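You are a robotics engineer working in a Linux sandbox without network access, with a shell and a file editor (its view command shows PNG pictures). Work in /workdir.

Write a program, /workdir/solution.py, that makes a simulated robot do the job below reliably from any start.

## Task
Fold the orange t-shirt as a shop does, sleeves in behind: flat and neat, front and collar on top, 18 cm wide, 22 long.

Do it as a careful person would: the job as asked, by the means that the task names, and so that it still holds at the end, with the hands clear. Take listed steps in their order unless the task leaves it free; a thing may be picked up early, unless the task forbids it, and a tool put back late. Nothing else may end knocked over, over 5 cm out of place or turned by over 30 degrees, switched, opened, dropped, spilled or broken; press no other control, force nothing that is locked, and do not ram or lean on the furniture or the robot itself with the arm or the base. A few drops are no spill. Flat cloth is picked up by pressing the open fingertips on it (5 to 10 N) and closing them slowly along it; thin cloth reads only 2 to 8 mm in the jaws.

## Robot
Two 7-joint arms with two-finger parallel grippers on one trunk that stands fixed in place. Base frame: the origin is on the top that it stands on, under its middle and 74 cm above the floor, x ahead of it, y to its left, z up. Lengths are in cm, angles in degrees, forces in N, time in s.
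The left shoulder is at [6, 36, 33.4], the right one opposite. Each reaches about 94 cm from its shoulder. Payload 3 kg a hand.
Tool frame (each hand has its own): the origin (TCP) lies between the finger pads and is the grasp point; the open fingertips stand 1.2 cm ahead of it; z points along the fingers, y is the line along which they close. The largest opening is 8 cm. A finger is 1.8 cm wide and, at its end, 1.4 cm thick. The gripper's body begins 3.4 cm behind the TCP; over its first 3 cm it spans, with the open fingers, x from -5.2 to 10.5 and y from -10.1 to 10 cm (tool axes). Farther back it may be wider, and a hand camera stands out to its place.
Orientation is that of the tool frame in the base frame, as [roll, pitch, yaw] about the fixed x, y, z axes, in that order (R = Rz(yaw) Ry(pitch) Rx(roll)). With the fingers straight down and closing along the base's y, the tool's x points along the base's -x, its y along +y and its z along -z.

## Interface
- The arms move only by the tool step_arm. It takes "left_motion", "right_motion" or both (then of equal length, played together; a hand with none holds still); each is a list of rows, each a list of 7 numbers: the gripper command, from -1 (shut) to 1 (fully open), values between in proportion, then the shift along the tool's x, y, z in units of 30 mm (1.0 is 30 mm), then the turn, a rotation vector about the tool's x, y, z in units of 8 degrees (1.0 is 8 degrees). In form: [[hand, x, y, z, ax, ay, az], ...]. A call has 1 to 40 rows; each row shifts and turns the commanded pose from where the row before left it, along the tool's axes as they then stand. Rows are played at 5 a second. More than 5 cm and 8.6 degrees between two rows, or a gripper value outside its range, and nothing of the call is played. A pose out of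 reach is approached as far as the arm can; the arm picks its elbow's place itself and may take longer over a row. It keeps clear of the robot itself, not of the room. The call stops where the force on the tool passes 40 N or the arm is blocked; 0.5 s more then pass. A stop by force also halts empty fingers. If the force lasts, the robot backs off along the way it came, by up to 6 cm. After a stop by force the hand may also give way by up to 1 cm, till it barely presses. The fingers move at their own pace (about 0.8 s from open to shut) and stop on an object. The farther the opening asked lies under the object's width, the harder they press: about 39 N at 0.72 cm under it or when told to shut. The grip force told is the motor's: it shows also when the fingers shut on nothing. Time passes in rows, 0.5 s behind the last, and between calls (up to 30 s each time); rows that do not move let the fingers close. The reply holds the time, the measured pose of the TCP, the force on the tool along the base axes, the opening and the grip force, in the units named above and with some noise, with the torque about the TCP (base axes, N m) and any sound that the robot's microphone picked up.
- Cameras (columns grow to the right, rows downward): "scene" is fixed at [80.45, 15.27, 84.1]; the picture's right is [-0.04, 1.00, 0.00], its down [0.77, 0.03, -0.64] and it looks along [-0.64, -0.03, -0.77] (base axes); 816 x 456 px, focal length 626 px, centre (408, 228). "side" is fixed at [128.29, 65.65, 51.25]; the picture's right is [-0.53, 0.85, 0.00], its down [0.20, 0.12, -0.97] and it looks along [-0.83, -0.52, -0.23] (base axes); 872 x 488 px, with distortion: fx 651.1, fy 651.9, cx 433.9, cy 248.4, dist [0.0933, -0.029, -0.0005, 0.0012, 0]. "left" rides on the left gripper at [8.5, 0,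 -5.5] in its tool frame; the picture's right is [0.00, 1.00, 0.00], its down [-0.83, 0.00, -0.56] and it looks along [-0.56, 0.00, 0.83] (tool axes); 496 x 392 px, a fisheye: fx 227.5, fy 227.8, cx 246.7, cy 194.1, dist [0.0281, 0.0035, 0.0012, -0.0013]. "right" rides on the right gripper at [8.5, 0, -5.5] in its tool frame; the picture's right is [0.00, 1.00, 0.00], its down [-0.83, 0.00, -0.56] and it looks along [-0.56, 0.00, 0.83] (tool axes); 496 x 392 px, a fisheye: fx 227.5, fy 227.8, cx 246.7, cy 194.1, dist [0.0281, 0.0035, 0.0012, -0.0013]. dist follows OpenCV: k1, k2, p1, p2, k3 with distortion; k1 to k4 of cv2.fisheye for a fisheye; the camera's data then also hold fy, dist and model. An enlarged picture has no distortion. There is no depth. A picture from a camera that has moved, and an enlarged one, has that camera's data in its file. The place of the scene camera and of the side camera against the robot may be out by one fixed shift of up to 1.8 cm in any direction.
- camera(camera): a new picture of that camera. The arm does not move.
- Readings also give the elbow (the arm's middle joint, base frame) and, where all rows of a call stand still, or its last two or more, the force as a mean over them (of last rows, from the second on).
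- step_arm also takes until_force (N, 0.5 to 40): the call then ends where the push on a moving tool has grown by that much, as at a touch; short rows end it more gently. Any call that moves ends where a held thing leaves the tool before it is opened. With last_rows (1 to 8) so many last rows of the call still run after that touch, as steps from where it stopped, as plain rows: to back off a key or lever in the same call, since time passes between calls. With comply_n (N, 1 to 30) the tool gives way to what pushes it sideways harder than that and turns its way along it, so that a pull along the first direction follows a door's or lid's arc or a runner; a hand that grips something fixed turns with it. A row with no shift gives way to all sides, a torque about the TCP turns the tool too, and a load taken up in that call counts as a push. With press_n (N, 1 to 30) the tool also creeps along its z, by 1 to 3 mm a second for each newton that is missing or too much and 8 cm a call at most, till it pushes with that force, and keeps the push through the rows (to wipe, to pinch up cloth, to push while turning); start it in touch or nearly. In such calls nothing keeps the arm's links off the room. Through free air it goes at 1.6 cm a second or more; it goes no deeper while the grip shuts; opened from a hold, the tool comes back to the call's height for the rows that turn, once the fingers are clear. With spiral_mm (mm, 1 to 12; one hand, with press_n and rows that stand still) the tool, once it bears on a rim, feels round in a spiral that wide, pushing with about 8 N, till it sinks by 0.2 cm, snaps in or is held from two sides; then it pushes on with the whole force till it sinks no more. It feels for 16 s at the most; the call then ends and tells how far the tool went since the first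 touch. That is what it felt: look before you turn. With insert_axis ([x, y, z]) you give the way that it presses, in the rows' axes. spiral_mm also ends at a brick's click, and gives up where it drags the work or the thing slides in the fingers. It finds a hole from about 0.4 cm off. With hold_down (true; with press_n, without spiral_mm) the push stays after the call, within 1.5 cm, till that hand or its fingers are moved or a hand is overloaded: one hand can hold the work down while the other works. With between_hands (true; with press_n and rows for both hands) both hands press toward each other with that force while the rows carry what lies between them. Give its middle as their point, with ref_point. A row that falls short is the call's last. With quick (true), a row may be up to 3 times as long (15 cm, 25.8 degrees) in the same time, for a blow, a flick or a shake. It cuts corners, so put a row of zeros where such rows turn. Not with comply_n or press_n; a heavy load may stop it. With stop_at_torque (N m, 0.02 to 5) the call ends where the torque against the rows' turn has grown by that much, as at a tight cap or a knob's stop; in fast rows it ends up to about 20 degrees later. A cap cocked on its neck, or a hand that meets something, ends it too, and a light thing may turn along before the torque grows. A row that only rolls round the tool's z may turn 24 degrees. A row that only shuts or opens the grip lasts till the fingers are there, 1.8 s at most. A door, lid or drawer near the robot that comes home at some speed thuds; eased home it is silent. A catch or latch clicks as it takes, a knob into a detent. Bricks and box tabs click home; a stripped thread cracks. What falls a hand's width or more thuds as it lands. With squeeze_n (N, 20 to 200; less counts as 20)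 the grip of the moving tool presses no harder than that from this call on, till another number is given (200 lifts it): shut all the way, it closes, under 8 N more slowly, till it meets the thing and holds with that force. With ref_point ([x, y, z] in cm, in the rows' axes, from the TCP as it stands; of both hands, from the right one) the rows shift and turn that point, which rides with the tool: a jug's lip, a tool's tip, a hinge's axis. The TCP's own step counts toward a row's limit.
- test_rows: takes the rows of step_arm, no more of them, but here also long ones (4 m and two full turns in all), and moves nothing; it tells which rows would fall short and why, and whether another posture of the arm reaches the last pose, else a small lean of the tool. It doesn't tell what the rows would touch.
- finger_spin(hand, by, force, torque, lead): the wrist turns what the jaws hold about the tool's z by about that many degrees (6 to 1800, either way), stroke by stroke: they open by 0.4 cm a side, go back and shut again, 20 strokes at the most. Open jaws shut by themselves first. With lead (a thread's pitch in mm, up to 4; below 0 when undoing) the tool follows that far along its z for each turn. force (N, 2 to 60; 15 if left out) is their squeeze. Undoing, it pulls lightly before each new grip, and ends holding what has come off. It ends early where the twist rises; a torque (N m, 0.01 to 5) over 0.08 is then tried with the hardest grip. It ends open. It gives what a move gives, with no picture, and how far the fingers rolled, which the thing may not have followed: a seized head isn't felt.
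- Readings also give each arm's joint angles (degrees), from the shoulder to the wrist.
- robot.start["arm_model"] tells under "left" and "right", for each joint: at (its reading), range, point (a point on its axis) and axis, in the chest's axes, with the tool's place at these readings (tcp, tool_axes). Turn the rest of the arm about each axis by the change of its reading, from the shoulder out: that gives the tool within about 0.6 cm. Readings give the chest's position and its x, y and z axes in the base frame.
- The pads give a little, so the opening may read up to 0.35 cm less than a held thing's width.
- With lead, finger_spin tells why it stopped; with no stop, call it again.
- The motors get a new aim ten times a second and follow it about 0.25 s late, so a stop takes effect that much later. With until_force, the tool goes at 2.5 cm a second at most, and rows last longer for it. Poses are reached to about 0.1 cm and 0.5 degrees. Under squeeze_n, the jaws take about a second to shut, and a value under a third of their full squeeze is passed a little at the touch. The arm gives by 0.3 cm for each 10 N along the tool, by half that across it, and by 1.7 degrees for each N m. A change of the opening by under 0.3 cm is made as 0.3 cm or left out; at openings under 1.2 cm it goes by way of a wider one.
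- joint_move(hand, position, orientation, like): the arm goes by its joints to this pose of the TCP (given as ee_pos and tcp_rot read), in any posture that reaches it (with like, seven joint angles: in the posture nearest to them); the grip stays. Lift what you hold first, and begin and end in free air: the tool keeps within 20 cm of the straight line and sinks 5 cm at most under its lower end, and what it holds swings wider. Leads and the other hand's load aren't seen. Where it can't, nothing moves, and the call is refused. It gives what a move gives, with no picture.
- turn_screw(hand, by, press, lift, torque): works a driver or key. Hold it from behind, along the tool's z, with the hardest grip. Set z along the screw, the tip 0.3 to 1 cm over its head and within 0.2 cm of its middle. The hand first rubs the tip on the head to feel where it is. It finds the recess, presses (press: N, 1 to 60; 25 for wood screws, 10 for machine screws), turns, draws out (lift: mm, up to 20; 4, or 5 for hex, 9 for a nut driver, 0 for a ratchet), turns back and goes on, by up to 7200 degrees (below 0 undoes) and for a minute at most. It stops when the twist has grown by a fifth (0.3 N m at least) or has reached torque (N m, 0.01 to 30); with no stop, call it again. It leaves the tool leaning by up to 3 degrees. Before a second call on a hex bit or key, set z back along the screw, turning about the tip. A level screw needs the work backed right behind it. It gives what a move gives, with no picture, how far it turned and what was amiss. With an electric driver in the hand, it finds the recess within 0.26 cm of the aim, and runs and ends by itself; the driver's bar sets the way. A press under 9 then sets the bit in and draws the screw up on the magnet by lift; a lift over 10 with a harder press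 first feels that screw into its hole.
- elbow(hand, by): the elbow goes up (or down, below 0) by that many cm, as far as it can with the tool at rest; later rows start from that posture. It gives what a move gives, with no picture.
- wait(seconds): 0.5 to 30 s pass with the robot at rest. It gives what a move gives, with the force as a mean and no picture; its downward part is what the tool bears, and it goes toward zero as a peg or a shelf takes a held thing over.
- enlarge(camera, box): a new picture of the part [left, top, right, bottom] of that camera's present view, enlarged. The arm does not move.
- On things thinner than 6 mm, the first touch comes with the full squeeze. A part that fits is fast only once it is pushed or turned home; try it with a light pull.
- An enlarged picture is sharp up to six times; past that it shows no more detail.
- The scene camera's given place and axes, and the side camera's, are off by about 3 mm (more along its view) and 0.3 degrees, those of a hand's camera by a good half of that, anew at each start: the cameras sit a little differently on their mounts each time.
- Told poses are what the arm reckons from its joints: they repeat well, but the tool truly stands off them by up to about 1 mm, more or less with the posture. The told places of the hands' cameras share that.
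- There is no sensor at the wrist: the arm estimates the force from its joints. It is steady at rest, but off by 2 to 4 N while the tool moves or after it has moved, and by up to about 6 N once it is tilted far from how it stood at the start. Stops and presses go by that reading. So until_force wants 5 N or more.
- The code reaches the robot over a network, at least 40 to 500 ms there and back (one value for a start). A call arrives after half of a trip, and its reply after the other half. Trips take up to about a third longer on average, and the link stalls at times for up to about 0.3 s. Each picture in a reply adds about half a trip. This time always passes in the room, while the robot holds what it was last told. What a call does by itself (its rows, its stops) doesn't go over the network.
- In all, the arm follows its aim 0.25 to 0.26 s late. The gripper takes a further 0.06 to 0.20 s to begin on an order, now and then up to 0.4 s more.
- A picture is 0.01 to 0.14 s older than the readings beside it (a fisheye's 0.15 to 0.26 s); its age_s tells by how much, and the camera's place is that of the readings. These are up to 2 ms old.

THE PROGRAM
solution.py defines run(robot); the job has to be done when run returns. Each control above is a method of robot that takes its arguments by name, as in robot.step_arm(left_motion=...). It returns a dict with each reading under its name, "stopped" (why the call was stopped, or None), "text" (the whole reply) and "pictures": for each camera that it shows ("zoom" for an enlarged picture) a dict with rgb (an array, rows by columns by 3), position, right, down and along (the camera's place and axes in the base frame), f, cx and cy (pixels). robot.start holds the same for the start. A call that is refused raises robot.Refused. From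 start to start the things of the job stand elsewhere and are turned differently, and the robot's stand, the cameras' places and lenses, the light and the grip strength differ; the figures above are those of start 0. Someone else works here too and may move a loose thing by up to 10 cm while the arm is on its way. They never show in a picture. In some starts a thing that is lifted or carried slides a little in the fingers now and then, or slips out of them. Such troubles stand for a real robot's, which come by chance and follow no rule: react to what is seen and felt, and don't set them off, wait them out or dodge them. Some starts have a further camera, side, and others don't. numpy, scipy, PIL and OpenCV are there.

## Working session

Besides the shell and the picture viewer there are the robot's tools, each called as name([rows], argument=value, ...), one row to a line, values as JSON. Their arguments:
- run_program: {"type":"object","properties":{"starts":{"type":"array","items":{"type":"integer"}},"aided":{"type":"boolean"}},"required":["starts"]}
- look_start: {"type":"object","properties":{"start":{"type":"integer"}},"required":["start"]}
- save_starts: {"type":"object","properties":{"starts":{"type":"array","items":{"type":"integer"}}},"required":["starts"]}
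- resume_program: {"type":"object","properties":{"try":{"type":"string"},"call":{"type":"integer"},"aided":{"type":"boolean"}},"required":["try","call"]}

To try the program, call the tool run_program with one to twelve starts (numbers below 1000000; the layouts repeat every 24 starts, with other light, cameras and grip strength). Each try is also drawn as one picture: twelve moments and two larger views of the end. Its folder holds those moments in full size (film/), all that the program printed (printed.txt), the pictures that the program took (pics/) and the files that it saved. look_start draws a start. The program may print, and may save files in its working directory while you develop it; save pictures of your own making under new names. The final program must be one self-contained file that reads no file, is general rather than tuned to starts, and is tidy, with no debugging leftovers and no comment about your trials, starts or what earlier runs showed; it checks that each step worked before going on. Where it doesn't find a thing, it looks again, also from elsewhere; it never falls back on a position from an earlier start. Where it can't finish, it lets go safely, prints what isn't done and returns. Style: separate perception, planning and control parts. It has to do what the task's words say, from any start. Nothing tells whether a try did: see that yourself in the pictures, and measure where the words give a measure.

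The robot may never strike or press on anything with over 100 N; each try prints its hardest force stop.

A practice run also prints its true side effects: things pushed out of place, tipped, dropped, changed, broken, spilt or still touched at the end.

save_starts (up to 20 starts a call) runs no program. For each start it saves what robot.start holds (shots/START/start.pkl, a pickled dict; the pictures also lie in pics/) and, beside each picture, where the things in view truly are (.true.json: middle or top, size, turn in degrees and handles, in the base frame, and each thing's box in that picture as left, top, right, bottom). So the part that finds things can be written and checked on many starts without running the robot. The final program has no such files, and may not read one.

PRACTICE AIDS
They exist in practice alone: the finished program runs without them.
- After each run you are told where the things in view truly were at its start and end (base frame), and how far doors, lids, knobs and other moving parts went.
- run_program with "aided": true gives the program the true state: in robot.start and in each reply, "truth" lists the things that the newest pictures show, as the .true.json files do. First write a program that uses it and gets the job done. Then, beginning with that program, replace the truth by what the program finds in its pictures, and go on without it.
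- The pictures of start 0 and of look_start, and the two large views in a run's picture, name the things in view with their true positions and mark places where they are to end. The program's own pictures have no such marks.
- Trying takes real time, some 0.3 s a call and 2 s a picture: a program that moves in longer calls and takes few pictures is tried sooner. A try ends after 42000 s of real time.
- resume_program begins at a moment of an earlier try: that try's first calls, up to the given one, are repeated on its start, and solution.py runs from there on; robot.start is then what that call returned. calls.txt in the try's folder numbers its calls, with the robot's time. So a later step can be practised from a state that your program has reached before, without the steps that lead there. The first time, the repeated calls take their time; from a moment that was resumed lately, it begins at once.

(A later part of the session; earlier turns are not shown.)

View /workdir/tmp/s.jpg

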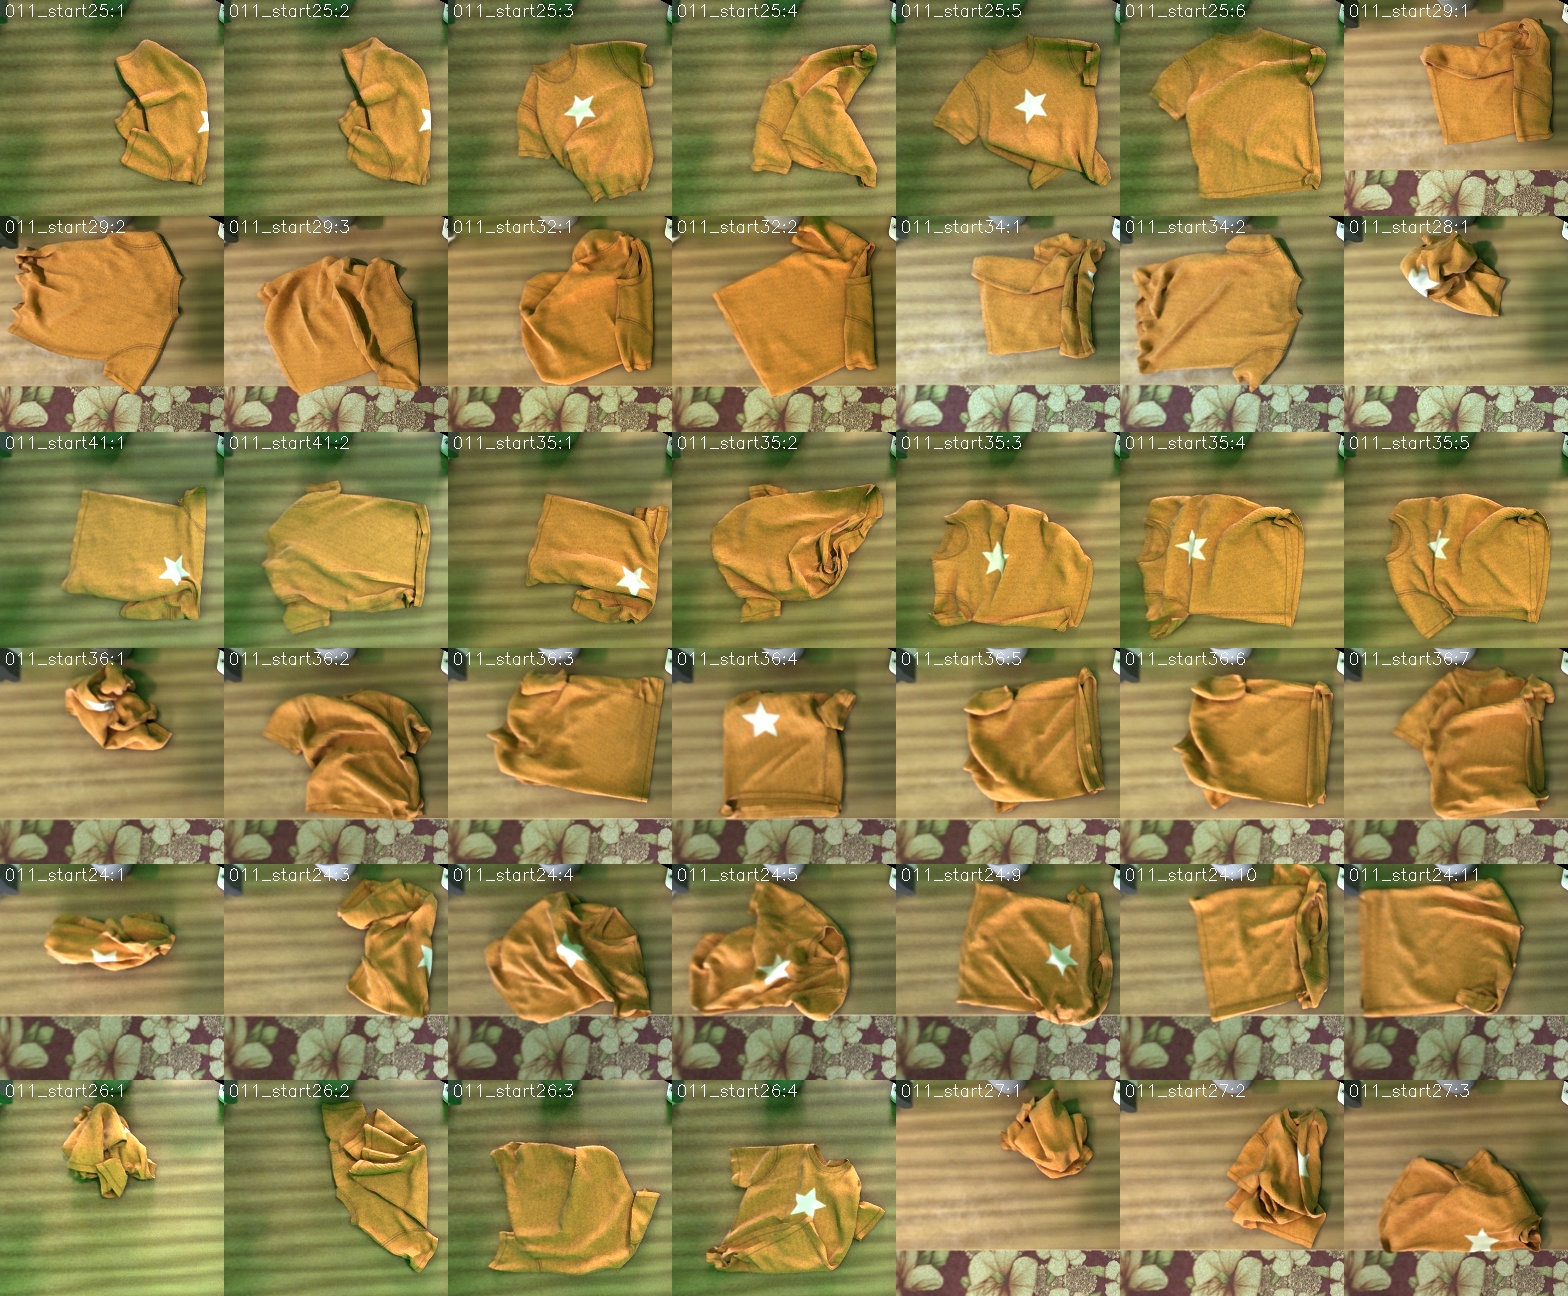

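```bash
cd /workdir && wc -l src/* dev/* && cat build.sh && ls runs | head -80
```

```text
    70 src/a_base.py
    62 src/b_view.py
   133 src/c_scene.py
   107 src/d_shirt.py
    48 src/e_arm.py
   152 src/f_motion.py
    94 src/g_strokes.py
    86 src/h_steps.py
   273 src/i_control.py
   155 src/j_job.py
    10 dev/all_looks.py
    18 dev/brief.py
    58 dev/cam.py
    58 dev/ctl0.py
    17 dev/draw.py
    15 dev/e1.py
    30 dev/e2.py
    27 dev/e3.py
    21 dev/e4.py
    16 dev/gap.py
    10 dev/grips.py
    17 dev/heap.npy
    42 dev/kin.py
     6 dev/load.py
    31 dev/logged.py
    27 dev/looks.py
    65 dev/mock.py
    93 dev/old_g.txt
   236 dev/old_h.txt
     9 dev/sheet.py
    20 dev/story.py
     8 dev/sub.py
     9 dev/util.py
    20 dev/why.py
   186 dev/x1.py
   145 dev/x2.py
    61 dev/x3.py
     9 dev/zoom.py
  2444 total
#!/bin/sh
# build.sh [extra dev files]: joins src (and the dev files) into solution.py
cd /workdir; cat src/*.py "$@" > solution.py; python3 -m py_compile solution.py && wc -l solution.py
003_start0
004_start10
004_start12
004_start13
004_start4
005_start11
005_start13
005_start17
005_start19
005_start22
005_start4
006_start0
006_start22
007_start0
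007_start1
007_start10
007_start11
007_start12
007_start13
007_start17
007_start2
007_start3
007_start4
007_start5
007_start6
008_start1
008_start10
008_start11
008_start12
008_start13
008_start17
008_start2
008_start3
008_start4
008_start5
008_start6
008_start8
009_start1
010_start2
011_start24
011_start25
011_start26
011_start27
011_start28
011_start29
011_start30
011_start32
011_start34
011_start35
011_start36
011_start41
```

```bash
cd /workdir && cat src/a_base.py src/b_view.py src/c_scene.py
```

```text
"""Fold a crumpled t-shirt the way a shop does, with two arms."""
import contextlib
import itertools
from dataclasses import dataclass, replace

import cv2
import numpy as np
from scipy import ndimage
from scipy.spatial.transform import Rotation as Rot

SIDES = ("left", "right")
SIGN = {"left": 1.0, "right": -1.0}
OTHER = {"left": "right", "right": "left"}
UP = np.array([0.0, 0.0, 1.0])


class Trouble(Exception):
    """A step could not be planned, or did not go as planned."""


class Lost(Trouble):
    """The fingers did not get the cloth, or did not keep it."""


class GiveUp(Exception):
    """The job cannot be finished."""


def norm(v):
    return np.linalg.norm(v, axis=-1)


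def unit(v):
    v = np.asarray(v, float)
    return v / (norm(v)[..., None] + 1e-12)


def at(xy, z):
    return np.array([xy[0], xy[1], z], float)


def bearing(v):
    return float(np.degrees(np.arctan2(v[1], v[0])))


def toward(degrees):
    a = np.radians(degrees)
    return np.stack([np.cos(a), np.sin(a)], -1)


def left_of(v):
    v = np.asarray(v, float)
    return np.stack([-v[..., 1], v[..., 0]], -1)


def wrap(degrees, period=360.0):
    return (degrees + period / 2) % period - period / 2


def turn(rotvec):
    v = np.asarray(rotvec, float)
    return Rot.from_rotvec(v.reshape(-1, 3)).as_matrix().reshape(*v.shape, 3)


def turn_between(start, end):
    """Rotation vectors, in base axes, that take the orientations `start` to `end`."""
    m = end @ np.swapaxes(start, -1, -2)
    return Rot.from_matrix(m.reshape(-1, 3, 3)).as_rotvec().reshape(m.shape[:-1])


class View:
    """A picture with its camera: maps between pixels and the base frame."""

    def __init__(self, pic):
        self.rgb = np.ascontiguousarray(pic["rgb"], dtype=np.uint8)
        self.pos = np.array(pic["position"], float)
        self.axes = np.array([pic["right"], pic["down"], pic["along"]], float)
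        self.focal = np.array([pic["f"], pic.get("fy") or pic["f"]], float)
        self.centre = np.array([pic["cx"], pic["cy"]], float)
        self.model = pic.get("model")
        self.dist = np.array(pic["dist"], float) if self.model else None

    def project(self, pts):
        """Pixels of base-frame points, and which of them fall inside the picture."""
        c = (np.asarray(pts, float) - self.pos) @ self.axes.T
        if self.model == "fisheye":
            r = np.hypot(c[..., 0], c[..., 1]) + 1e-9
            t = np.arctan2(r, c[..., 2])
            xy = c[..., :2] * (t * np.polyval([*self.dist[::-1], 1], t * t) / r)[..., None]
            ok = t < 1.12
        else:
            xy = c[..., :2] / np.maximum(c[..., 2:], 1e-3)
            r2 = (xy ** 2).sum(-1)
            ok = (c[..., 2] > 0) & (r2 < (1.0 if self.model else 25.0))
            if self.model:
                xy = xy * (1 + self.dist[0] * r2 + self.dist[1] * r2 * r2)[..., None]
        px = xy * self.focal + self.centre
        h, w = self.rgb.shape[:2]
        ok = ok & (px[..., 0] >= 0) & (px[..., 0] <= w - 1) & (px[..., 1] >= 0) & (px[..., 1] <= h - 1)
        return px, ok

    def behind_gripper(self, pts):
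        """Which points the open fingers or the palm hide from their hand's camera."""
        x, y = np.moveaxis((self.project(pts)[0] - self.centre) / self.focal, -1, 0)
        return (y > 0.55) | ((y > 0.22) & (np.abs(x) > 0.3))

    def rays(self, px):
        """Unit directions, in the base frame, of the rays through these pixels."""
        xy = (np.asarray(px, float) - self.centre) / self.focal
        rd = np.hypot(xy[..., 0], xy[..., 1]) + 1e-9
        t = rd
        if self.model == "fisheye":
            for _ in range(6):
                t = rd / np.polyval([*self.dist[::-1], 1], t * t)
        else:
            for _ in range(6 if self.model else 0):
                t = rd / (1 + self.dist[0] * t ** 2 + self.dist[1] * t ** 4)
            t = np.arctan(t)
        c = np.concatenate([xy * (np.sin(t) / rd)[..., None], np.cos(t)[..., None]], -1)
        return c @ self.axes

    def on_level(self, px, z=0.0):
        d = self.rays(px)
        return self.pos + d * ((z - self.pos[2]) / d[..., 2])[..., None]

    def sample(self, pts, image=None):
        px, ok = self.project(pts)
        px = np.clip(px, -9999, 9999).astype(np.float32)
        out = cv2.remap(self.rgb if image is None else image, px[..., 0], px[..., 1], cv2.INTER_LINEAR)
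        return out, ok




CELL = 0.25
CORNER = np.array([-8.0, -48.0])
GRID = np.stack(np.meshgrid(np.arange(-8, 66, CELL), np.arange(-48, 48, CELL), indexing="ij"), -1)
CLOTH_LEVEL = 0.5
FARTHEST = 60.0


def lookup(image, xy):
    """Values of a table map at points of the table."""
    cells = (np.asarray(xy, float) - CORNER) / CELL
    values = ndimage.map_coordinates(image, cells.reshape(-1, 2).T, output=float, order=1, mode="nearest")
    return values.reshape(cells.shape[:-1])


def morph(mask, operation, radius):
    disc = cv2.getStructuringElement(cv2.MORPH_ELLIPSE, (2 * round(radius / CELL) + 1,) * 2)
    return cv2.morphologyEx(mask.astype(np.uint8), operation, disc) > 0


def local_mean(values, where, radius):
    total, weight = (cv2.GaussianBlur(np.float32(m), (0, 0), radius / CELL) for m in (values * where, where))
    return total / (weight + 1e-3)


def largest_blob(mask):
    labels, count = ndimage.label(mask)
    return labels == 1 + np.argmax(np.bincount(labels.ravel())[1:]) if count else mask


def depth_map(mask):
    """Distance to the mask's outline, positive inside."""
    inside, outside = ndimage.distance_transform_edt(mask), ndimage.distance_transform_edt(~mask)
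    return CELL * np.where(mask, inside - 0.5, 0.5 - outside)


class TableMap:
    """One hand camera's picture laid out on the table, with how much each cell is coloured like the cloth."""

    def __init__(self, view, level=CLOTH_LEVEL):
        ground = np.dstack([GRID, np.full(GRID.shape[:2], level)])
        rgb, inside = view.sample(ground, cv2.GaussianBlur(view.rgb.astype(np.float32), (0, 0), 0.6))
        self.seen = inside & ~view.behind_gripper(ground)
        self.light = np.log(rgb + 4)
        warmth = self.light[..., 0] - self.light[..., 2]
        table, cloth = self._levels(warmth[self.seen & (np.abs(GRID - [25, 0]) < [16, 28]).all(-1)])
        self.warmth = (warmth - table) / max(cloth - table, 0.4)

    @staticmethod
    def _levels(warmth):
        """Typical warmth of the table and of the cloth."""
        low, high = np.percentile(warmth, [25, 97])
        for _ in range(6):
            split = (low + high) / 2
            low, high = np.median(warmth[warmth <= split]), np.median(warmth[warmth >= split])
        return low, high

    def edge(self):
        """How far ahead the table ends: there the hue changes all along a line."""
        bare = self.seen & (np.abs(GRID[..., 1]) < 36) & (self.warmth < 0.5)
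        hue = self.light - self.light.mean(-1, keepdims=True)
        change, both = norm(hue[8:] - hue[:-8]), bare[8:] & bare[:-8]
        changed = (both & (change > 0.12)).sum(1) > 0.6 * both.sum(1) + 10
        x = GRID[4:-4, 0, 0]
        found = x[changed & (x > 30) & (x < FARTHEST)]
        return found[found < found[0] + 2.1].mean() if len(found) else FARTHEST

    def cloth(self, edge):
        """Masks of the whole shirt and of the white print on its front."""
        on_table = self.seen & (GRID[..., 0] < edge - 0.5)
        bare = on_table & (self.warmth > -0.6) & ~morph(self.warmth > 0.55, cv2.MORPH_DILATE, 1.5)
        warmth = self.warmth - np.minimum(local_mean(self.warmth, bare, 5.0), 0.05)
        orange = largest_blob(morph(self.seen & (warmth > 0.5), cv2.MORPH_OPEN, 0.5))
        bright = self.light[..., 1] > local_mean(self.light[..., 1], orange, 2.0) + 0.25
        labels, _ = ndimage.label(on_table & bright & (warmth < -0.1))
        near, white = morph(orange, cv2.MORPH_DILATE, 1.25), np.zeros_like(orange)
        for blob in (labels == i for i in np.unique(labels[near]) if i):
            rim = blob & ~ndimage.binary_erosion(blob)
            white |= blob & (near[rim].mean() > 0.5)
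        patch = morph(orange | white, cv2.MORPH_CLOSE, 0.75) & morph(white, cv2.MORPH_DILATE, 2.0)
        return ndimage.binary_fill_holes(orange | patch), white


class Scene:
    """The shirt on the table, mapped from pictures taken from above."""

    def __init__(self, views, level=CLOTH_LEVEL, edge=FARTHEST):
        self.maps = [TableMap(view, level) for view in views]
        self.edge = edge if edge < FARTHEST else min(m.edge() for m in self.maps)
        masks, prints = np.swapaxes([m.cloth(self.edge) for m in self.maps], 0, 1)
        seen = np.array([m.seen for m in self.maps])
        self.mask = largest_blob(morph((masks | ~seen).all(0) & masks.any(0), cv2.MORPH_OPEN, 0.5))
        self.print = prints.any(0) & self.mask
        self.face_up = self.print.sum() * CELL ** 2 > 10
        self.area = self.mask.sum() * CELL ** 2
        if self.area < 120:
            raise Trouble("the shirt is not in view")
        self.centre = GRID[self.mask].mean(0)
        self.depth = depth_map(self.mask)
        contours, _ = cv2.findContours(self.mask.astype(np.uint8), cv2.RETR_EXTERNAL, cv2.CHAIN_APPROX_NONE)
        self.outline = contours[0][:, 0, ::-1] * CELL + CORNER

    def agrees(self, view, point):
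        """Whether a newer picture shows the cloth round that point where it was."""
        now, distance = TableMap(view), norm(GRID - point)
        warmth = now.light[..., 0] - now.light[..., 2]
        around = now.seen & (distance < 11) & self.shows(GRID) & ~morph(self.print, cv2.MORPH_DILATE, 1.5)
        cloth, table = around & (self.depth > 1.0), around & (self.depth < -2.0)
        if not (cloth.any() and table.any()):
            return True
        high, low = np.percentile(warmth[cloth], 60), np.percentile(warmth[table], 40)
        changed = (distance < 6) & np.where(warmth > (high + low) / 2, table, cloth)
        return high - low > 0.25 and changed.sum() * CELL ** 2 < 8

    def shows(self, points):
        """Which points lie on the table, where cloth would be seen."""
        return points[..., 0] < self.edge - 0.5

    def bluntness(self, points):
        """What part of a ring round each point is covered by cloth."""
        ring = np.asarray(points)[..., None, :] + 4.0 * toward(np.arange(0, 360, 6))
        return np.clip(lookup(self.depth, ring) + 0.5, 0, 1).mean(-1)

    def tips(self):
        """Points where the outline juts out, sharpest first."""
        bluntness, found = self.bluntness(self.outline), []
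        for i in np.argsort(bluntness):
            if bluntness[i] < 0.43 and all(norm(self.outline[i] - p) > 5 for p in found):
                found.append(self.outline[i])
        return found
```

```bash
cd /workdir && cat src/d_shirt.py src/e_arm.py src/f_motion.py
```

```text
HALF_SHIRT = np.array([[0, 0], [15.5, 0], [15.8, 26], [19.8, 26], [24, 34.3], [13, 40.5], [4.5, 44.3], [0, 43.6]])
HEM_WIDTH, FULL_LENGTH = 31.0, 44.3
WIDTH, LENGTH = 18.0, 22.0
INNER, OUTER = -1, 1


@dataclass
class Shirt:
    """A shirt that lies spread out: the middle of its hem, the way to its collar, and its folded sides.

    Its own coordinates are u, across it and away from the robot, and v, from the hem to the collar.
    """
    hem: np.ndarray
    up: np.ndarray
    folded: frozenset = frozenset()
    misfit: float = 0.0

    @property
    def across(self):
        return left_of(self.up) * np.sign(left_of(self.up)[0] + 1e-9)

    def place(self, uv):
        return self.hem + np.asarray(uv, float) @ np.array([self.across, self.up])

    def local(self, xy):
        return (xy - self.hem) @ np.array([self.across, self.up]).T

    def rim(self):
        """Points along its outline, in its own coordinates."""
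        half = np.concatenate([np.linspace(a, b, int(norm(b - a)) + 1)[:-1] for a, b in zip(HALF_SHIRT, HALF_SHIRT[1:])])
        creased = np.vstack([half[half[:, 0] < WIDTH / 2], np.linspace([WIDTH / 2, 1], [WIDTH / 2, 41], 60)])
        return np.vstack([(creased if side in self.folded else half) * [side, 1] for side in (INNER, OUTER)])

    def fitted(self, scene):
        """The pose next to this one in which its outline lies best on the scene's; the hem may be turned up."""
        rim = self.rim()
        weights = np.select([rim[:, 1] < 5, np.abs(rim[:, 0]) > 16], [0.0, 0.4], 1.0)
        points, hem, angle = self.place(rim), self.hem, bearing(self.up)
        for scale in np.geomspace(6, 0.8, 16):
            middle = points.mean(0)
            slope = np.stack([lookup(scene.depth, points + d) - lookup(scene.depth, points - d) for d in np.eye(2) / 2], 1)
            jac = np.column_stack([slope, (slope * left_of(points - middle)).sum(1)])
            off, counted = lookup(scene.depth, points), weights * scene.shows(points)
            trusted = jac.T * counted / (1 + (off / scale) ** 2) ** 2
            *shift, swing = -np.linalg.solve(trusted @ jac + np.diag([1, 1, 200]), trusted @ off)
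            spin = turn(swing * UP)[:2, :2].T
            points, hem = ((p - middle) @ spin + middle + shift for p in (points, hem))
            angle += np.degrees(swing)
        return Shirt(hem, toward(angle), self.folded, np.minimum(np.abs(off), 6) @ counted / (counted.sum() + 1e-9))

    def gaps(self, scene):
        """How far the cloth falls short of the outline: along the hem, the sides, and the top between the creases."""
        rim = self.rim()
        points = self.place(rim)
        short = np.maximum(-lookup(scene.depth, points), 0) * scene.shows(points)
        u, v = np.abs(rim).T
        return np.array([short[part].max() for part in ((v < 0.5) & (u < 12), (v > 7) & (v < 22), (v > 38) & (u < 11))])

    def jutting(self, scene, side):
        """The points of the lower and of the upper half that lie farthest out on one side, and how far past the crease."""
        u, v = self.local(scene.outline).T
        past = side * u - WIDTH / 2
        picks = [np.argmax(past - 0.25 * v - 99 * (v > 20)), np.argmax(past + 0.25 * v - 99 * (v < 20))]
        return [(scene.outline[i], past[i]) for i in picks]


def find_shirt(scene, up):
    """The pose in which a shirt, spread out with its collar about that way, matches the scene best."""
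    guesses = []
    for way in toward(bearing(up) + np.array([0, -12, 12])):
        top = ((scene.outline - scene.centre) @ way).max()
        guesses += [Shirt(scene.centre + (top - FULL_LENGTH) * way + aside * left_of(way), way) for aside in (-3, 0, 3)]
    return min((guess.fitted(scene) for guess in guesses), key=lambda shirt: shirt.misfit)


def follow_shirt(scene, shirt, side):
    """The shirt's pose after a step that was to fold one side, and may have drawn it along."""
    guesses = [Shirt(shirt.place([drawn, 0]), shirt.up, folded)
               for drawn in (0, 4, 8) for folded in (shirt.folded | {side}, shirt.folded - {side})]
    shirt = min((guess.fitted(scene) for guess in guesses), key=lambda guess: guess.misfit)
    hem, _, top = shirt.gaps(scene)
    if hem > 10 or top > 5:
        raise Trouble("the shirt has lost its shape")
    return shirt


def packet_size(scene, up):
    """Width and length of the smallest rectangle round the shirt, whose collar lies about that way."""
    ways = toward(bearing(up) + np.arange(-20, 20.1))
    sizes = np.stack([np.ptp(scene.outline @ axes.T, axis=0) + CELL for axes in (left_of(ways), ways)], 1)
    return sizes[np.argmin(sizes.prod(1))]


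def inward_of(scene, corners):
    normal = left_of(unit(corners[1] - corners[0]))
    return normal * np.sign(normal @ (scene.centre - corners[0]) + 1e-9)


def unlike_hem(scene, corners):
    """How much the outline between two corners differs from a hem, which is straight and has square corners."""
    width, inward = norm(corners[1] - corners[0]), inward_of(scene, corners)
    line = np.linspace(*corners, 15)[1:-1]
    sides = np.array([corner + step * inward for corner in corners for step in (4, 8, 12)])
    return (0.2 * max(HEM_WIDTH - 1 - width, 0) + 0.5 * max(width - HEM_WIDTH - 2, 0)
            + 1.5 * np.abs(lookup(scene.depth, line)).mean() + 0.6 * np.abs(lookup(scene.depth, sides)).mean())
class Arm:
    """Kinematics and bulk of one arm. All methods work on many postures at once."""

    HAND = np.array([[0, -7.8, -5.5, 3.0], [0, 7.8, -5.5, 3.0], [0, -7.8, -9.5, 3.5], [0, 7.8, -9, 3.3],
                     [0, -3.2, -7.2, 3.9], [0, 3.2, -7.2, 3.9], [-3.6, 0, -6.3, 2.9], [9.1, 0, -7, 2.6],
                     [5.5, 0, -8.7, 1.8], [-4.0, 4.3, -13.5, 3.9], [0, 0, -14, 4.8], [0, 0, -20, 4.8], [0, 0, -26, 5.0]])
    RADII = np.r_[HAND[:, 3], 6.0, 5.5, 5.5, 6.5, 6.5, 10.0, 8.0]

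    def __init__(self, side, model, chest):
        self.sign = SIGN[side]
        self.start = np.radians(model["at"])
        self.points = np.array(model["point"]) + chest
        self.axes = unit(model["axis"])
        self.skew = [np.cross(np.eye(3), a) for a in self.axes]
        self.tcp = np.array(model["tcp"]) + chest
        self.tool = Rot.from_matrix(np.array(model["tool_axes"]).T).as_matrix()
        self.base = self.points[0, :2]

    def forward(self, q):
        """TCP, tool orientation, and a point and the direction of each joint axis."""
        rot, shift, points, axes = np.tile(np.eye(3), (len(q), 1, 1)), 0.0, [], []
        for axis, skew, point, angle in zip(self.axes, self.skew, self.points, (q - self.start).T[..., None, None]):
            points.append(rot @ point + shift)
            axes.append(rot @ axis)
            rot = rot @ (np.eye(3) + np.sin(angle) * skew + (1 - np.cos(angle)) * (skew @ skew))
            shift = points[-1] - rot @ point
        return rot @ self.tcp + shift, rot @ self.tool, np.stack(points, 1), np.stack(axes, 1)

    def follow(self, q, pos, rot):
        """One step of least joint motion toward the poses, which is how the arm picks its posture."""
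        tcp, tool, points, axes = self.forward(q)
        jac = np.concatenate([np.cross(axes, tcp[:, None] - points) / 100, axes], -1)
        twist = np.cross(tool, rot, axis=1).sum(-1) / 2
        error = np.concatenate([(pos - tcp) / 100, twist], -1)[..., None]
        step = (jac @ np.linalg.solve(np.swapaxes(jac, 1, 2) @ jac + 2e-5 * np.eye(6), error))[..., 0]
        return q + step / np.maximum(norm(step) / 0.7, 1)[:, None]

    def spheres(self, q):
        """TCP and the centres of the spheres that cover hand, forearm and upper arm."""
        tcp, tool, points, axes = self.forward(q)
        hand = tcp[:, None] + (self.HAND[:, :3] * [1, self.sign, 1]) @ np.swapaxes(tool, 1, 2)
        shoulder, elbow, wrist, aside = points[:, 1], points[:, 3], points[:, 5], -self.sign * axes[:, 5]
        back = axes[:, 4] * np.sign(((elbow - wrist) * axes[:, 4]).sum(-1, keepdims=True))
        links = [wrist, wrist + 7.5 * aside, wrist + 7 * aside + 10 * back, wrist + 3 * aside + 19 * back,
                 wrist + 29 * back, elbow, (shoulder + points[:, 2]) / 2]
        return tcp, np.concatenate([hand, np.stack(links, 1)], 1)




TIP_AHEAD = 1.2
FINGERS_DOWN = np.diag([-1.0, 1.0, -1.0])


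@dataclass
class Key:
    """A place that the fingertips pass, with the wished heading and lean of the hand there.

    `lean` points from the tips to the wrist, in degrees. `slack` tells how far place, heading and lean
    may cheaply differ from the wish. A `level` key keeps both fingertips at one height, a `tied` key
    keeps the orientation of the key before it, and `back` draws the hand back along its fingers.
    """
    tip: np.ndarray
    heading: float = 0.0
    lean: tuple = (0.0, 0.0)
    slack: tuple = (0.0, 25.0, 20.0)
    level: bool = False
    tied: bool = False
    back: float = 0.0


def orientation(angles):
    """Tool orientations for rows of heading and lean, in degrees."""
    heading, x, y = np.moveaxis(np.radians(angles), -1, 0)
    return turn(np.stack([-y, x, 0 * x], -1)) @ turn(heading[..., None] * UP) @ FINGERS_DOWN


def angles_of(rot, near):
    """Heading and lean of a tool orientation, with the heading taken next to `near`."""
    wrist = -rot[:, 2]
    lean = unit(wrist[:2]) * np.arccos(np.clip(wrist[2], -1, 1))
    upright = turn([lean[1], -lean[0], 0]) @ rot
    return np.r_[near + wrap(bearing(-upright[:, 0]) - near), np.degrees(lean)]


def tool_pose(state):
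    """TCP and orientation for states made of the fingertips' place, heading and lean."""
    rot = orientation(state[..., 3:])
    return state[..., :3] - TIP_AHEAD * rot[..., 2], rot


@dataclass
class Motion:
    """The states of both hands at the keys, with the plan's cost and its worst breach of a margin."""
    states: dict
    cost: float
    breach: float

    @property
    def safe(self):
        return self.breach < 1.0


class MotionPlanner:
    """Bends the hands' orientations along given keys till both arms keep clear of everything."""

    FIXED = np.array([[0, 0, 3, 5.4], [5, 0, 11, 3.8], [-1, 0, 11, 4.0]]
                     + [[2.5 - 0.3 * z, 0, z, 3.0] for z in range(18, 75, 7)]
                     + [[6, 36 * s, z, r] for s in (1, -1) for z, r in ((3, 10.0), (12, 11.0), (21, 11.0), (32, 15.0))])
    WALLS = (-25.0, 63.5)
    MARGIN = 2.0
    JOINT_MARGIN = np.radians(8.0)
    EASY = np.radians([[-150, 150], [-66, 95], [-150, 150], [20, 173], [-140, 140], [7, 172], [-204, 114]])

    def __init__(self, arms):
        self.arms = arms

    def plan(self, joints, states, keys, rounds=12):
        """Gauss-Newton descent on the deviations from the wishes, from the given joints and hand states."""
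        wish = np.array([[np.r_[k.tip, k.heading, k.lean] for k in keys[s]] for s in SIDES])
        slack = np.array([[np.repeat(k.slack, (3, 1, 2)) * (not k.tied) for k in keys[s]] for s in SIDES])
        free = np.flatnonzero(slack)
        start = np.array([states[s] for s in SIDES])
        spans = np.abs(np.diff(self._states(wish[None], start, keys)[0], axis=1))
        steps = np.ceil((spans / [7, 7, 7, 22, 15, 15]).max((0, 2)) + 1e-6).astype(int)
        x, best = self._first_guess(wish).ravel()[free] / slack.ravel()[free], None
        for stride in np.linspace(1.0, 0.4, rounds):
            off = np.zeros((len(free) + 1, slack.size))
            off[:, free] = x + np.vstack([np.zeros(len(free)), 0.01 * np.eye(len(free))])
            deviation = off.reshape(-1, *slack.shape) * slack
            path = self._states(wish + deviation, start, keys)
            breach = self._breaches(joints, path, steps)
            swing = np.diff(path[..., 3:], axis=2) - np.diff(self._states(wish[None], start, keys)[..., 3:], axis=2)
            terms = np.hstack([off[:, free], swing.reshape(len(off), -1) / 25, 3 * breach])
            cost = (terms[0] ** 2).sum()
            if best and cost > best.cost:
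                x = best_x + 0.35 * (x - best_x)
                continue
            best, best_x = Motion(dict(zip(SIDES, path[0, :, 1:])), cost, breach[0].max()), x
            jac = (terms[1:] - terms[0]) / 0.01
            step = -np.linalg.solve(jac @ jac.T + 0.5 * np.eye(len(x)), jac @ terms[0])
            if np.abs(step).max(initial=0) < 0.05:
                break
            x = x + step * min(1.0, stride / np.abs(step).max())
        return best

    def _first_guess(self, wish):
        """Near its own base a hand has to lean away from it, and far from it toward it."""
        away = wish[..., :2] - np.array([self.arms[s].base for s in SIDES])[:, None]
        lacking = 2.0 * (36 - norm(away)) - (wish[..., 4:] * unit(away)).sum(-1)
        guess = np.zeros_like(wish)
        outward = np.clip(lacking, 0, 50) * np.clip(1.4 - wish[..., 2] / 55, 0, 1)
        inward = np.clip(2.5 * (np.hypot(norm(away), wish[..., 2] - 10) - 72), 0, 40)
        guess[..., 4:] = unit(away) * (outward - inward)[..., None]
        return guess

    @staticmethod
    def _states(values, start, keys):
        path = np.concatenate([np.broadcast_to(start[:, None], (len(values), 2, 1, 6)), values], 2)
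        for hand, side in zip(np.moveaxis(path, 0, 2), SIDES):
            for before, state, key in zip(hand, hand[1:], keys[side]):
                if key.tied:
                    state[:, 3:] = before[:, 3:]
                if key.level:
                    along = toward(state[:, 3])
                    state[:, 4:] = along * (along * state[:, 4:]).sum(-1, keepdims=True)
                if key.back:
                    state[:, :3] -= key.back * orientation(state[:, 3:])[..., 2]
        return path

    def _breaches(self, joints, path, steps):
        """How much of each margin the arms use up on their way: 0 is none, 1 is all."""
        dense = np.concatenate([np.linspace(path[:, :, i], path[:, :, i + 1], n + 1)[1:] for i, n in enumerate(steps)])
        found, balls = [], []
        for hand, side in zip(np.moveaxis(dense, 2, 0), SIDES):
            arm, q, postures = self.arms[side], np.tile(joints[side], (len(path), 1)), []
            places, rots = tool_pose(hand)
            for pos, rot in zip(places, rots):
                q = arm.follow(arm.follow(q, pos, rot), pos, rot)
                postures.append(q)
            q = np.concatenate(postures)
            tcp, centres = arm.spheres(q)
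            outer, radii = centres[:, :-2], Arm.RADII
            gaps = [self._gaps(outer, self.FIXED[None, :, :3], self.FIXED[:, 3]) - radii[:-2],
                    np.minimum(centres[..., 0] - self.WALLS[0], self.WALLS[1] - centres[..., 0]) - radii,
                    outer[..., 2] - radii[:-2] + 0.5]
            found += [1 - np.hstack(gaps) / self.MARGIN, norm(tcp - places.reshape(-1, 3))[:, None] - 0.3,
                      (np.abs(np.sin(q[:, 1:2]) * np.sin(q[:, 2:3])) - 0.3) / 0.4,
                      1 - np.minimum(q - self.EASY[:, 0], self.EASY[:, 1] - q) / self.JOINT_MARGIN]
            balls.append(centres)
        found.append(1 - (self._gaps(*balls, Arm.RADII) - Arm.RADII - 0.8) / self.MARGIN)
        found = np.maximum(np.hstack(found), 0).reshape(len(dense), len(path), -1)
        return np.moveaxis(found, 0, 1)[:, found.any(1) | (np.arange(found.shape[2]) == 0)]

    @staticmethod
    def _gaps(points, centres, radii):
        """Distance from each point to the nearest of the spheres."""
        square = ((points ** 2).sum(-1)[..., None] + (centres ** 2).sum(-1)[:, None]
                  - 2 * points @ np.swapaxes(centres, 1, 2))
        return (np.sqrt(np.abs(square)) - radii).min(-1)
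```

```bash
cd /workdir && cat src/g_strokes.py src/h_steps.py
```

```text
HOLD = np.array([33.0, 0.0, 45.0])
INSET = 0.8
EDGE_LEAN, TURNED_LEAN = 15.0, 38.0
ARC_RISE = 0.8


@dataclass
class Pinch:
    """Where to pinch up the cloth, along which line the fingers close, and from what opening."""
    closing: np.ndarray
    opening: float
    thickness: float = 0.0
    lean: tuple = (0.0, 0.0)
    point: np.ndarray = None
    cost: float = 0.0

    def gathers(self, direction):
        """How much cloth the closing fingers draw in from that direction."""
        return self.opening / 2 * abs(self.closing @ direction)


@dataclass
class Via:
    """Where the pinches are carried, one row each, and how the hands lean there."""
    tips: np.ndarray
    lean: tuple = (0.0, 0.0)


def spot_at(scene, tip, like, turns, misses=0):
    """Pinches as near to `tip` as both fingers stand on cloth: `like`, turned by each angle at its cost.

    After misses the fingers take more cloth.
    """
    near = tip + np.mgrid[-6:6.1:CELL, -6:6.1:CELL].reshape(2, -1).T
    opening, inset, spot = like.opening + 0.6 * min(misses, 3), INSET + 0.3 * min(misses, 3), []
    for angle, cost in turns.items():
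        closing = toward(bearing(like.closing) + angle)
        fingers = near[:, None] + np.outer([-0.5, 0, 0.5], closing) * opening
        points = near[(np.minimum(lookup(scene.depth, fingers), scene.edge - fingers[..., 0]) >= inset).all(1)]
        if len(points):
            point = points[np.argmin(norm(points - tip))]
            spot.append(replace(like, point=point, closing=closing, opening=opening, cost=cost + norm(point - tip) ** 2 / 2))
    return spot


def pair(middle, twist, width):
    """Left and right hand's tips for a pair that is turned by `twist` from lying along y."""
    half = at(toward(90 + twist), 0) * width / 2
    return np.array([middle + half, middle - half])


def span(pinches):
    """Length of the cloth that is left between two pinches once they are shut."""
    line = pinches[0].point - pinches[1].point
    return norm(line) - 0.7 * sum(p.gathers(unit(line)) for p in pinches)


def hoist(pinches, middle, twist):
    """Lift the cloth by the left and the right pinch, on the way to hanging at `middle` with that twist."""
    left, right = (p.point for p in pinches)
    start, first_twist = (left + right) / 2, wrap(bearing(left - right) - 90)
    halfway = np.maximum((start + middle[:2]) / 2, [30, -99])
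    return [Via(pair(at(start, 6), first_twist, span(pinches))),
            Via(pair(at(halfway, 28), (first_twist + twist) / 2, span(pinches)))]


def lay(start, end, twist, width, hang, last_lean=10.0):
    """Lower the hanging cloth while drawing it from start to end, so that it comes to lie behind the hands."""
    stages = (0, hang + 3, 0), (0.52, 0.52 * hang, 5), (0.88, 4.5, last_lean / 2), (1, 1.5, last_lean)
    return [Via(pair(at(start + part * (end - start), z), twist, width), lean * unit(end - start))
            for part, z, lean in stages]


def fold_over(pinches, crease, out, pull, end_z):
    """Draw the cloth along `out` by `pull`, then turn over what lies beyond the point `crease`."""
    points = np.array([p.point for p in pinches])
    radii = (points - crease) @ out - [p.gathers(out) for p in pinches]
    lifted = Via(np.column_stack([points, np.full(len(points), 1.0)]), pinches[0].lean)
    if len(pinches) == 2:
        points = points.mean(0) + (points - points.mean(0)) * span(pinches) / norm(points[0] - points[1])
    hinges = points + np.outer(pull - (points - crease) @ out, out)
    vias = [lifted]
    for angle in np.radians([0, 45, 90, 130, 160, 180]):
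        part = (1 - np.cos(angle)) / 2
        z = 1.2 + (end_z - 1.2) * part + (ARC_RISE * radii - 0.5) * np.sin(angle)
        lean = np.interp(angle, (0, np.pi), (EDGE_LEAN, -TURNED_LEAN))
        vias.append(Via(np.column_stack([hinges + np.outer(radii * np.cos(angle), out), z]), lean * out))
    return vias


def last_way(route):
    return unit((route[-1].tips - route[-3].tips).mean(0)[:2])


HANG = 42.5
WIDEST_ALONG_Y = 34.0
HEAP_OPENING, HEM_OPENING, FOLD_OPENING = 3.4, 2.8, 2.8
SIDE_ALLOWANCE, CROSS_ALLOWANCE = 0.2, 0.6
CLEAR_OF_TRUNK = 33.0


@dataclass
class Corners:
    """Two places to hang the shirt by. Of a hem, the way to the collar and the side on top are known."""
    points: np.ndarray
    spots: list
    up: np.ndarray = None
    face_up: bool = False

    def twists(self, pinches, way):
        """The twists of the hands with which a lay along `way` may leave the shirt face down."""
        line = pinches[0].point - pinches[1].point
        if self.up is None:
            return sorted((90, -90), key=lambda twist: -toward(90 + twist) @ line)
        handed = np.sign(left_of(line) @ self.up) * (-1 if self.face_up else 1)
        return [twist for twist in (90, -90) if handed * left_of(toward(90 + twist)) @ way < 0]


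def corner_choices(scene, up, misses):
    """Pairs of corners, best first: those that look like the hem, then sharp tips that lie far apart.

    `up` is the way in which the collar is thought to lie, if there is such a guess.
    """
    pairs = [np.array(p) for p in itertools.combinations(scene.tips(), 2) if norm(p[0] - p[1]) > 14]

    def doubt(corners):
        return unlike_hem(scene, corners) + (1.0 if up is None else 3 * (1 - inward_of(scene, corners) @ up))

    for corners in sorted(pairs, key=doubt)[:2]:
        if scene.area > 600 and doubt(corners) < 4:
            inward = inward_of(scene, corners)
            like, turns = Pinch(inward, HEM_OPENING, 0.2), {0: 0, 25: 8, -25: 8, 50: 25, -50: 25}
            yield Corners(corners, [spot_at(scene, c, like, turns, misses) for c in corners], inward, scene.face_up)
    for corners in sorted(pairs, key=lambda c: 40 * scene.bluntness(c).sum() + abs(norm(c[0] - c[1]) - 30))[:5]:
        likes = [Pinch(unit(scene.centre - c), HEAP_OPENING, 0.8 if scene.area < 400 else 0.3) for c in corners]
        turns = dict.fromkeys((0, 45, 90, 135), 0)
        yield Corners(corners, [spot_at(scene, c, like, turns, misses) for c, like in zip(corners, likes)])


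def lays_along_y(corners, pinches, width, edge):
    """Lays along the front of the robot, best first, each with its twist."""
    x = np.clip(edge - 19.5, 24.5, 31.0)
    lean = 10.0 if corners.up is None else 30.0 if corners.face_up else -10.0
    lays = []
    for out, before, beyond in ((0, 24.5, 21.0), (2.5, 22.0, 20.0)):
        for way in (1, -1):
            start, end = np.array([[x + out, -way * before], [x + out, way * beyond]])
            lays += [(lay(start, end, twist, width, HANG, lean), twist)
                     for twist in corners.twists(pinches, unit(end - start))[:1]]
    return lays


def lays_along_x(width, edge):
    """Lays away from the robot, for a hold that is too wide to be laid along its front."""
    return [lay(np.array([x, 0.0]), np.array([min(edge - 2, 48), 0.0]), 0, width, 31) for x in (13, 16, 19)]


def side_fold(scene, shirt, side, tips, misses):
    """Spots and routes that turn one side of the shirt over its crease, by the tips that jut out there."""
    out = side * shirt.across
    like = Pinch(shirt.up, FOLD_OPENING, 0.2, EDGE_LEAN * out)
    spots = []
    for tip in tips:
        retreat = shirt.up if shirt.local(tip)[1] < 20 else 0.5 * shirt.up - out
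        spot = spot_at(scene, tip, like, {0: 0, 30: 5, -30: 5, 60: 15, -60: 15, 90: 20}, misses)
        spots.append(spot + spot_at(scene, tip + 3.5 * retreat, like, {0: 25, 45: 35, -45: 35, 90: 45}, misses))
    crease = shirt.place([side * (WIDTH / 2 + SIDE_ALLOWANCE), LENGTH])
    wanted = min(CLEAR_OF_TRUNK + WIDTH / 2, scene.edge - 2.0) - crease[0] if side == OUTER else 0.0
    pulls = sorted({max(part * wanted, 0.3) for part in (1.0, 0.6)}, reverse=True)
    return spots, lambda pinches: [fold_over(pinches, crease, out, pull, 2.0) for pull in pulls]


def cross_fold(scene, shirt, misses):
    """Spots and routes that turn the collar half over the hem half."""
    like = Pinch(shirt.across, FOLD_OPENING, 0.2, EDGE_LEAN * shirt.up)
    spots = [spot_at(scene, shirt.place([0, FULL_LENGTH - 1]), like, {0: 0, 25: 20, -25: 20}, misses)]
    crease = shirt.place([0, shirt.local(scene.outline)[:, 1].max() - LENGTH - CROSS_ALLOWANCE])
    return spots, lambda pinches: [fold_over(pinches, crease, shirt.up, 0.3, 2.6)]
```

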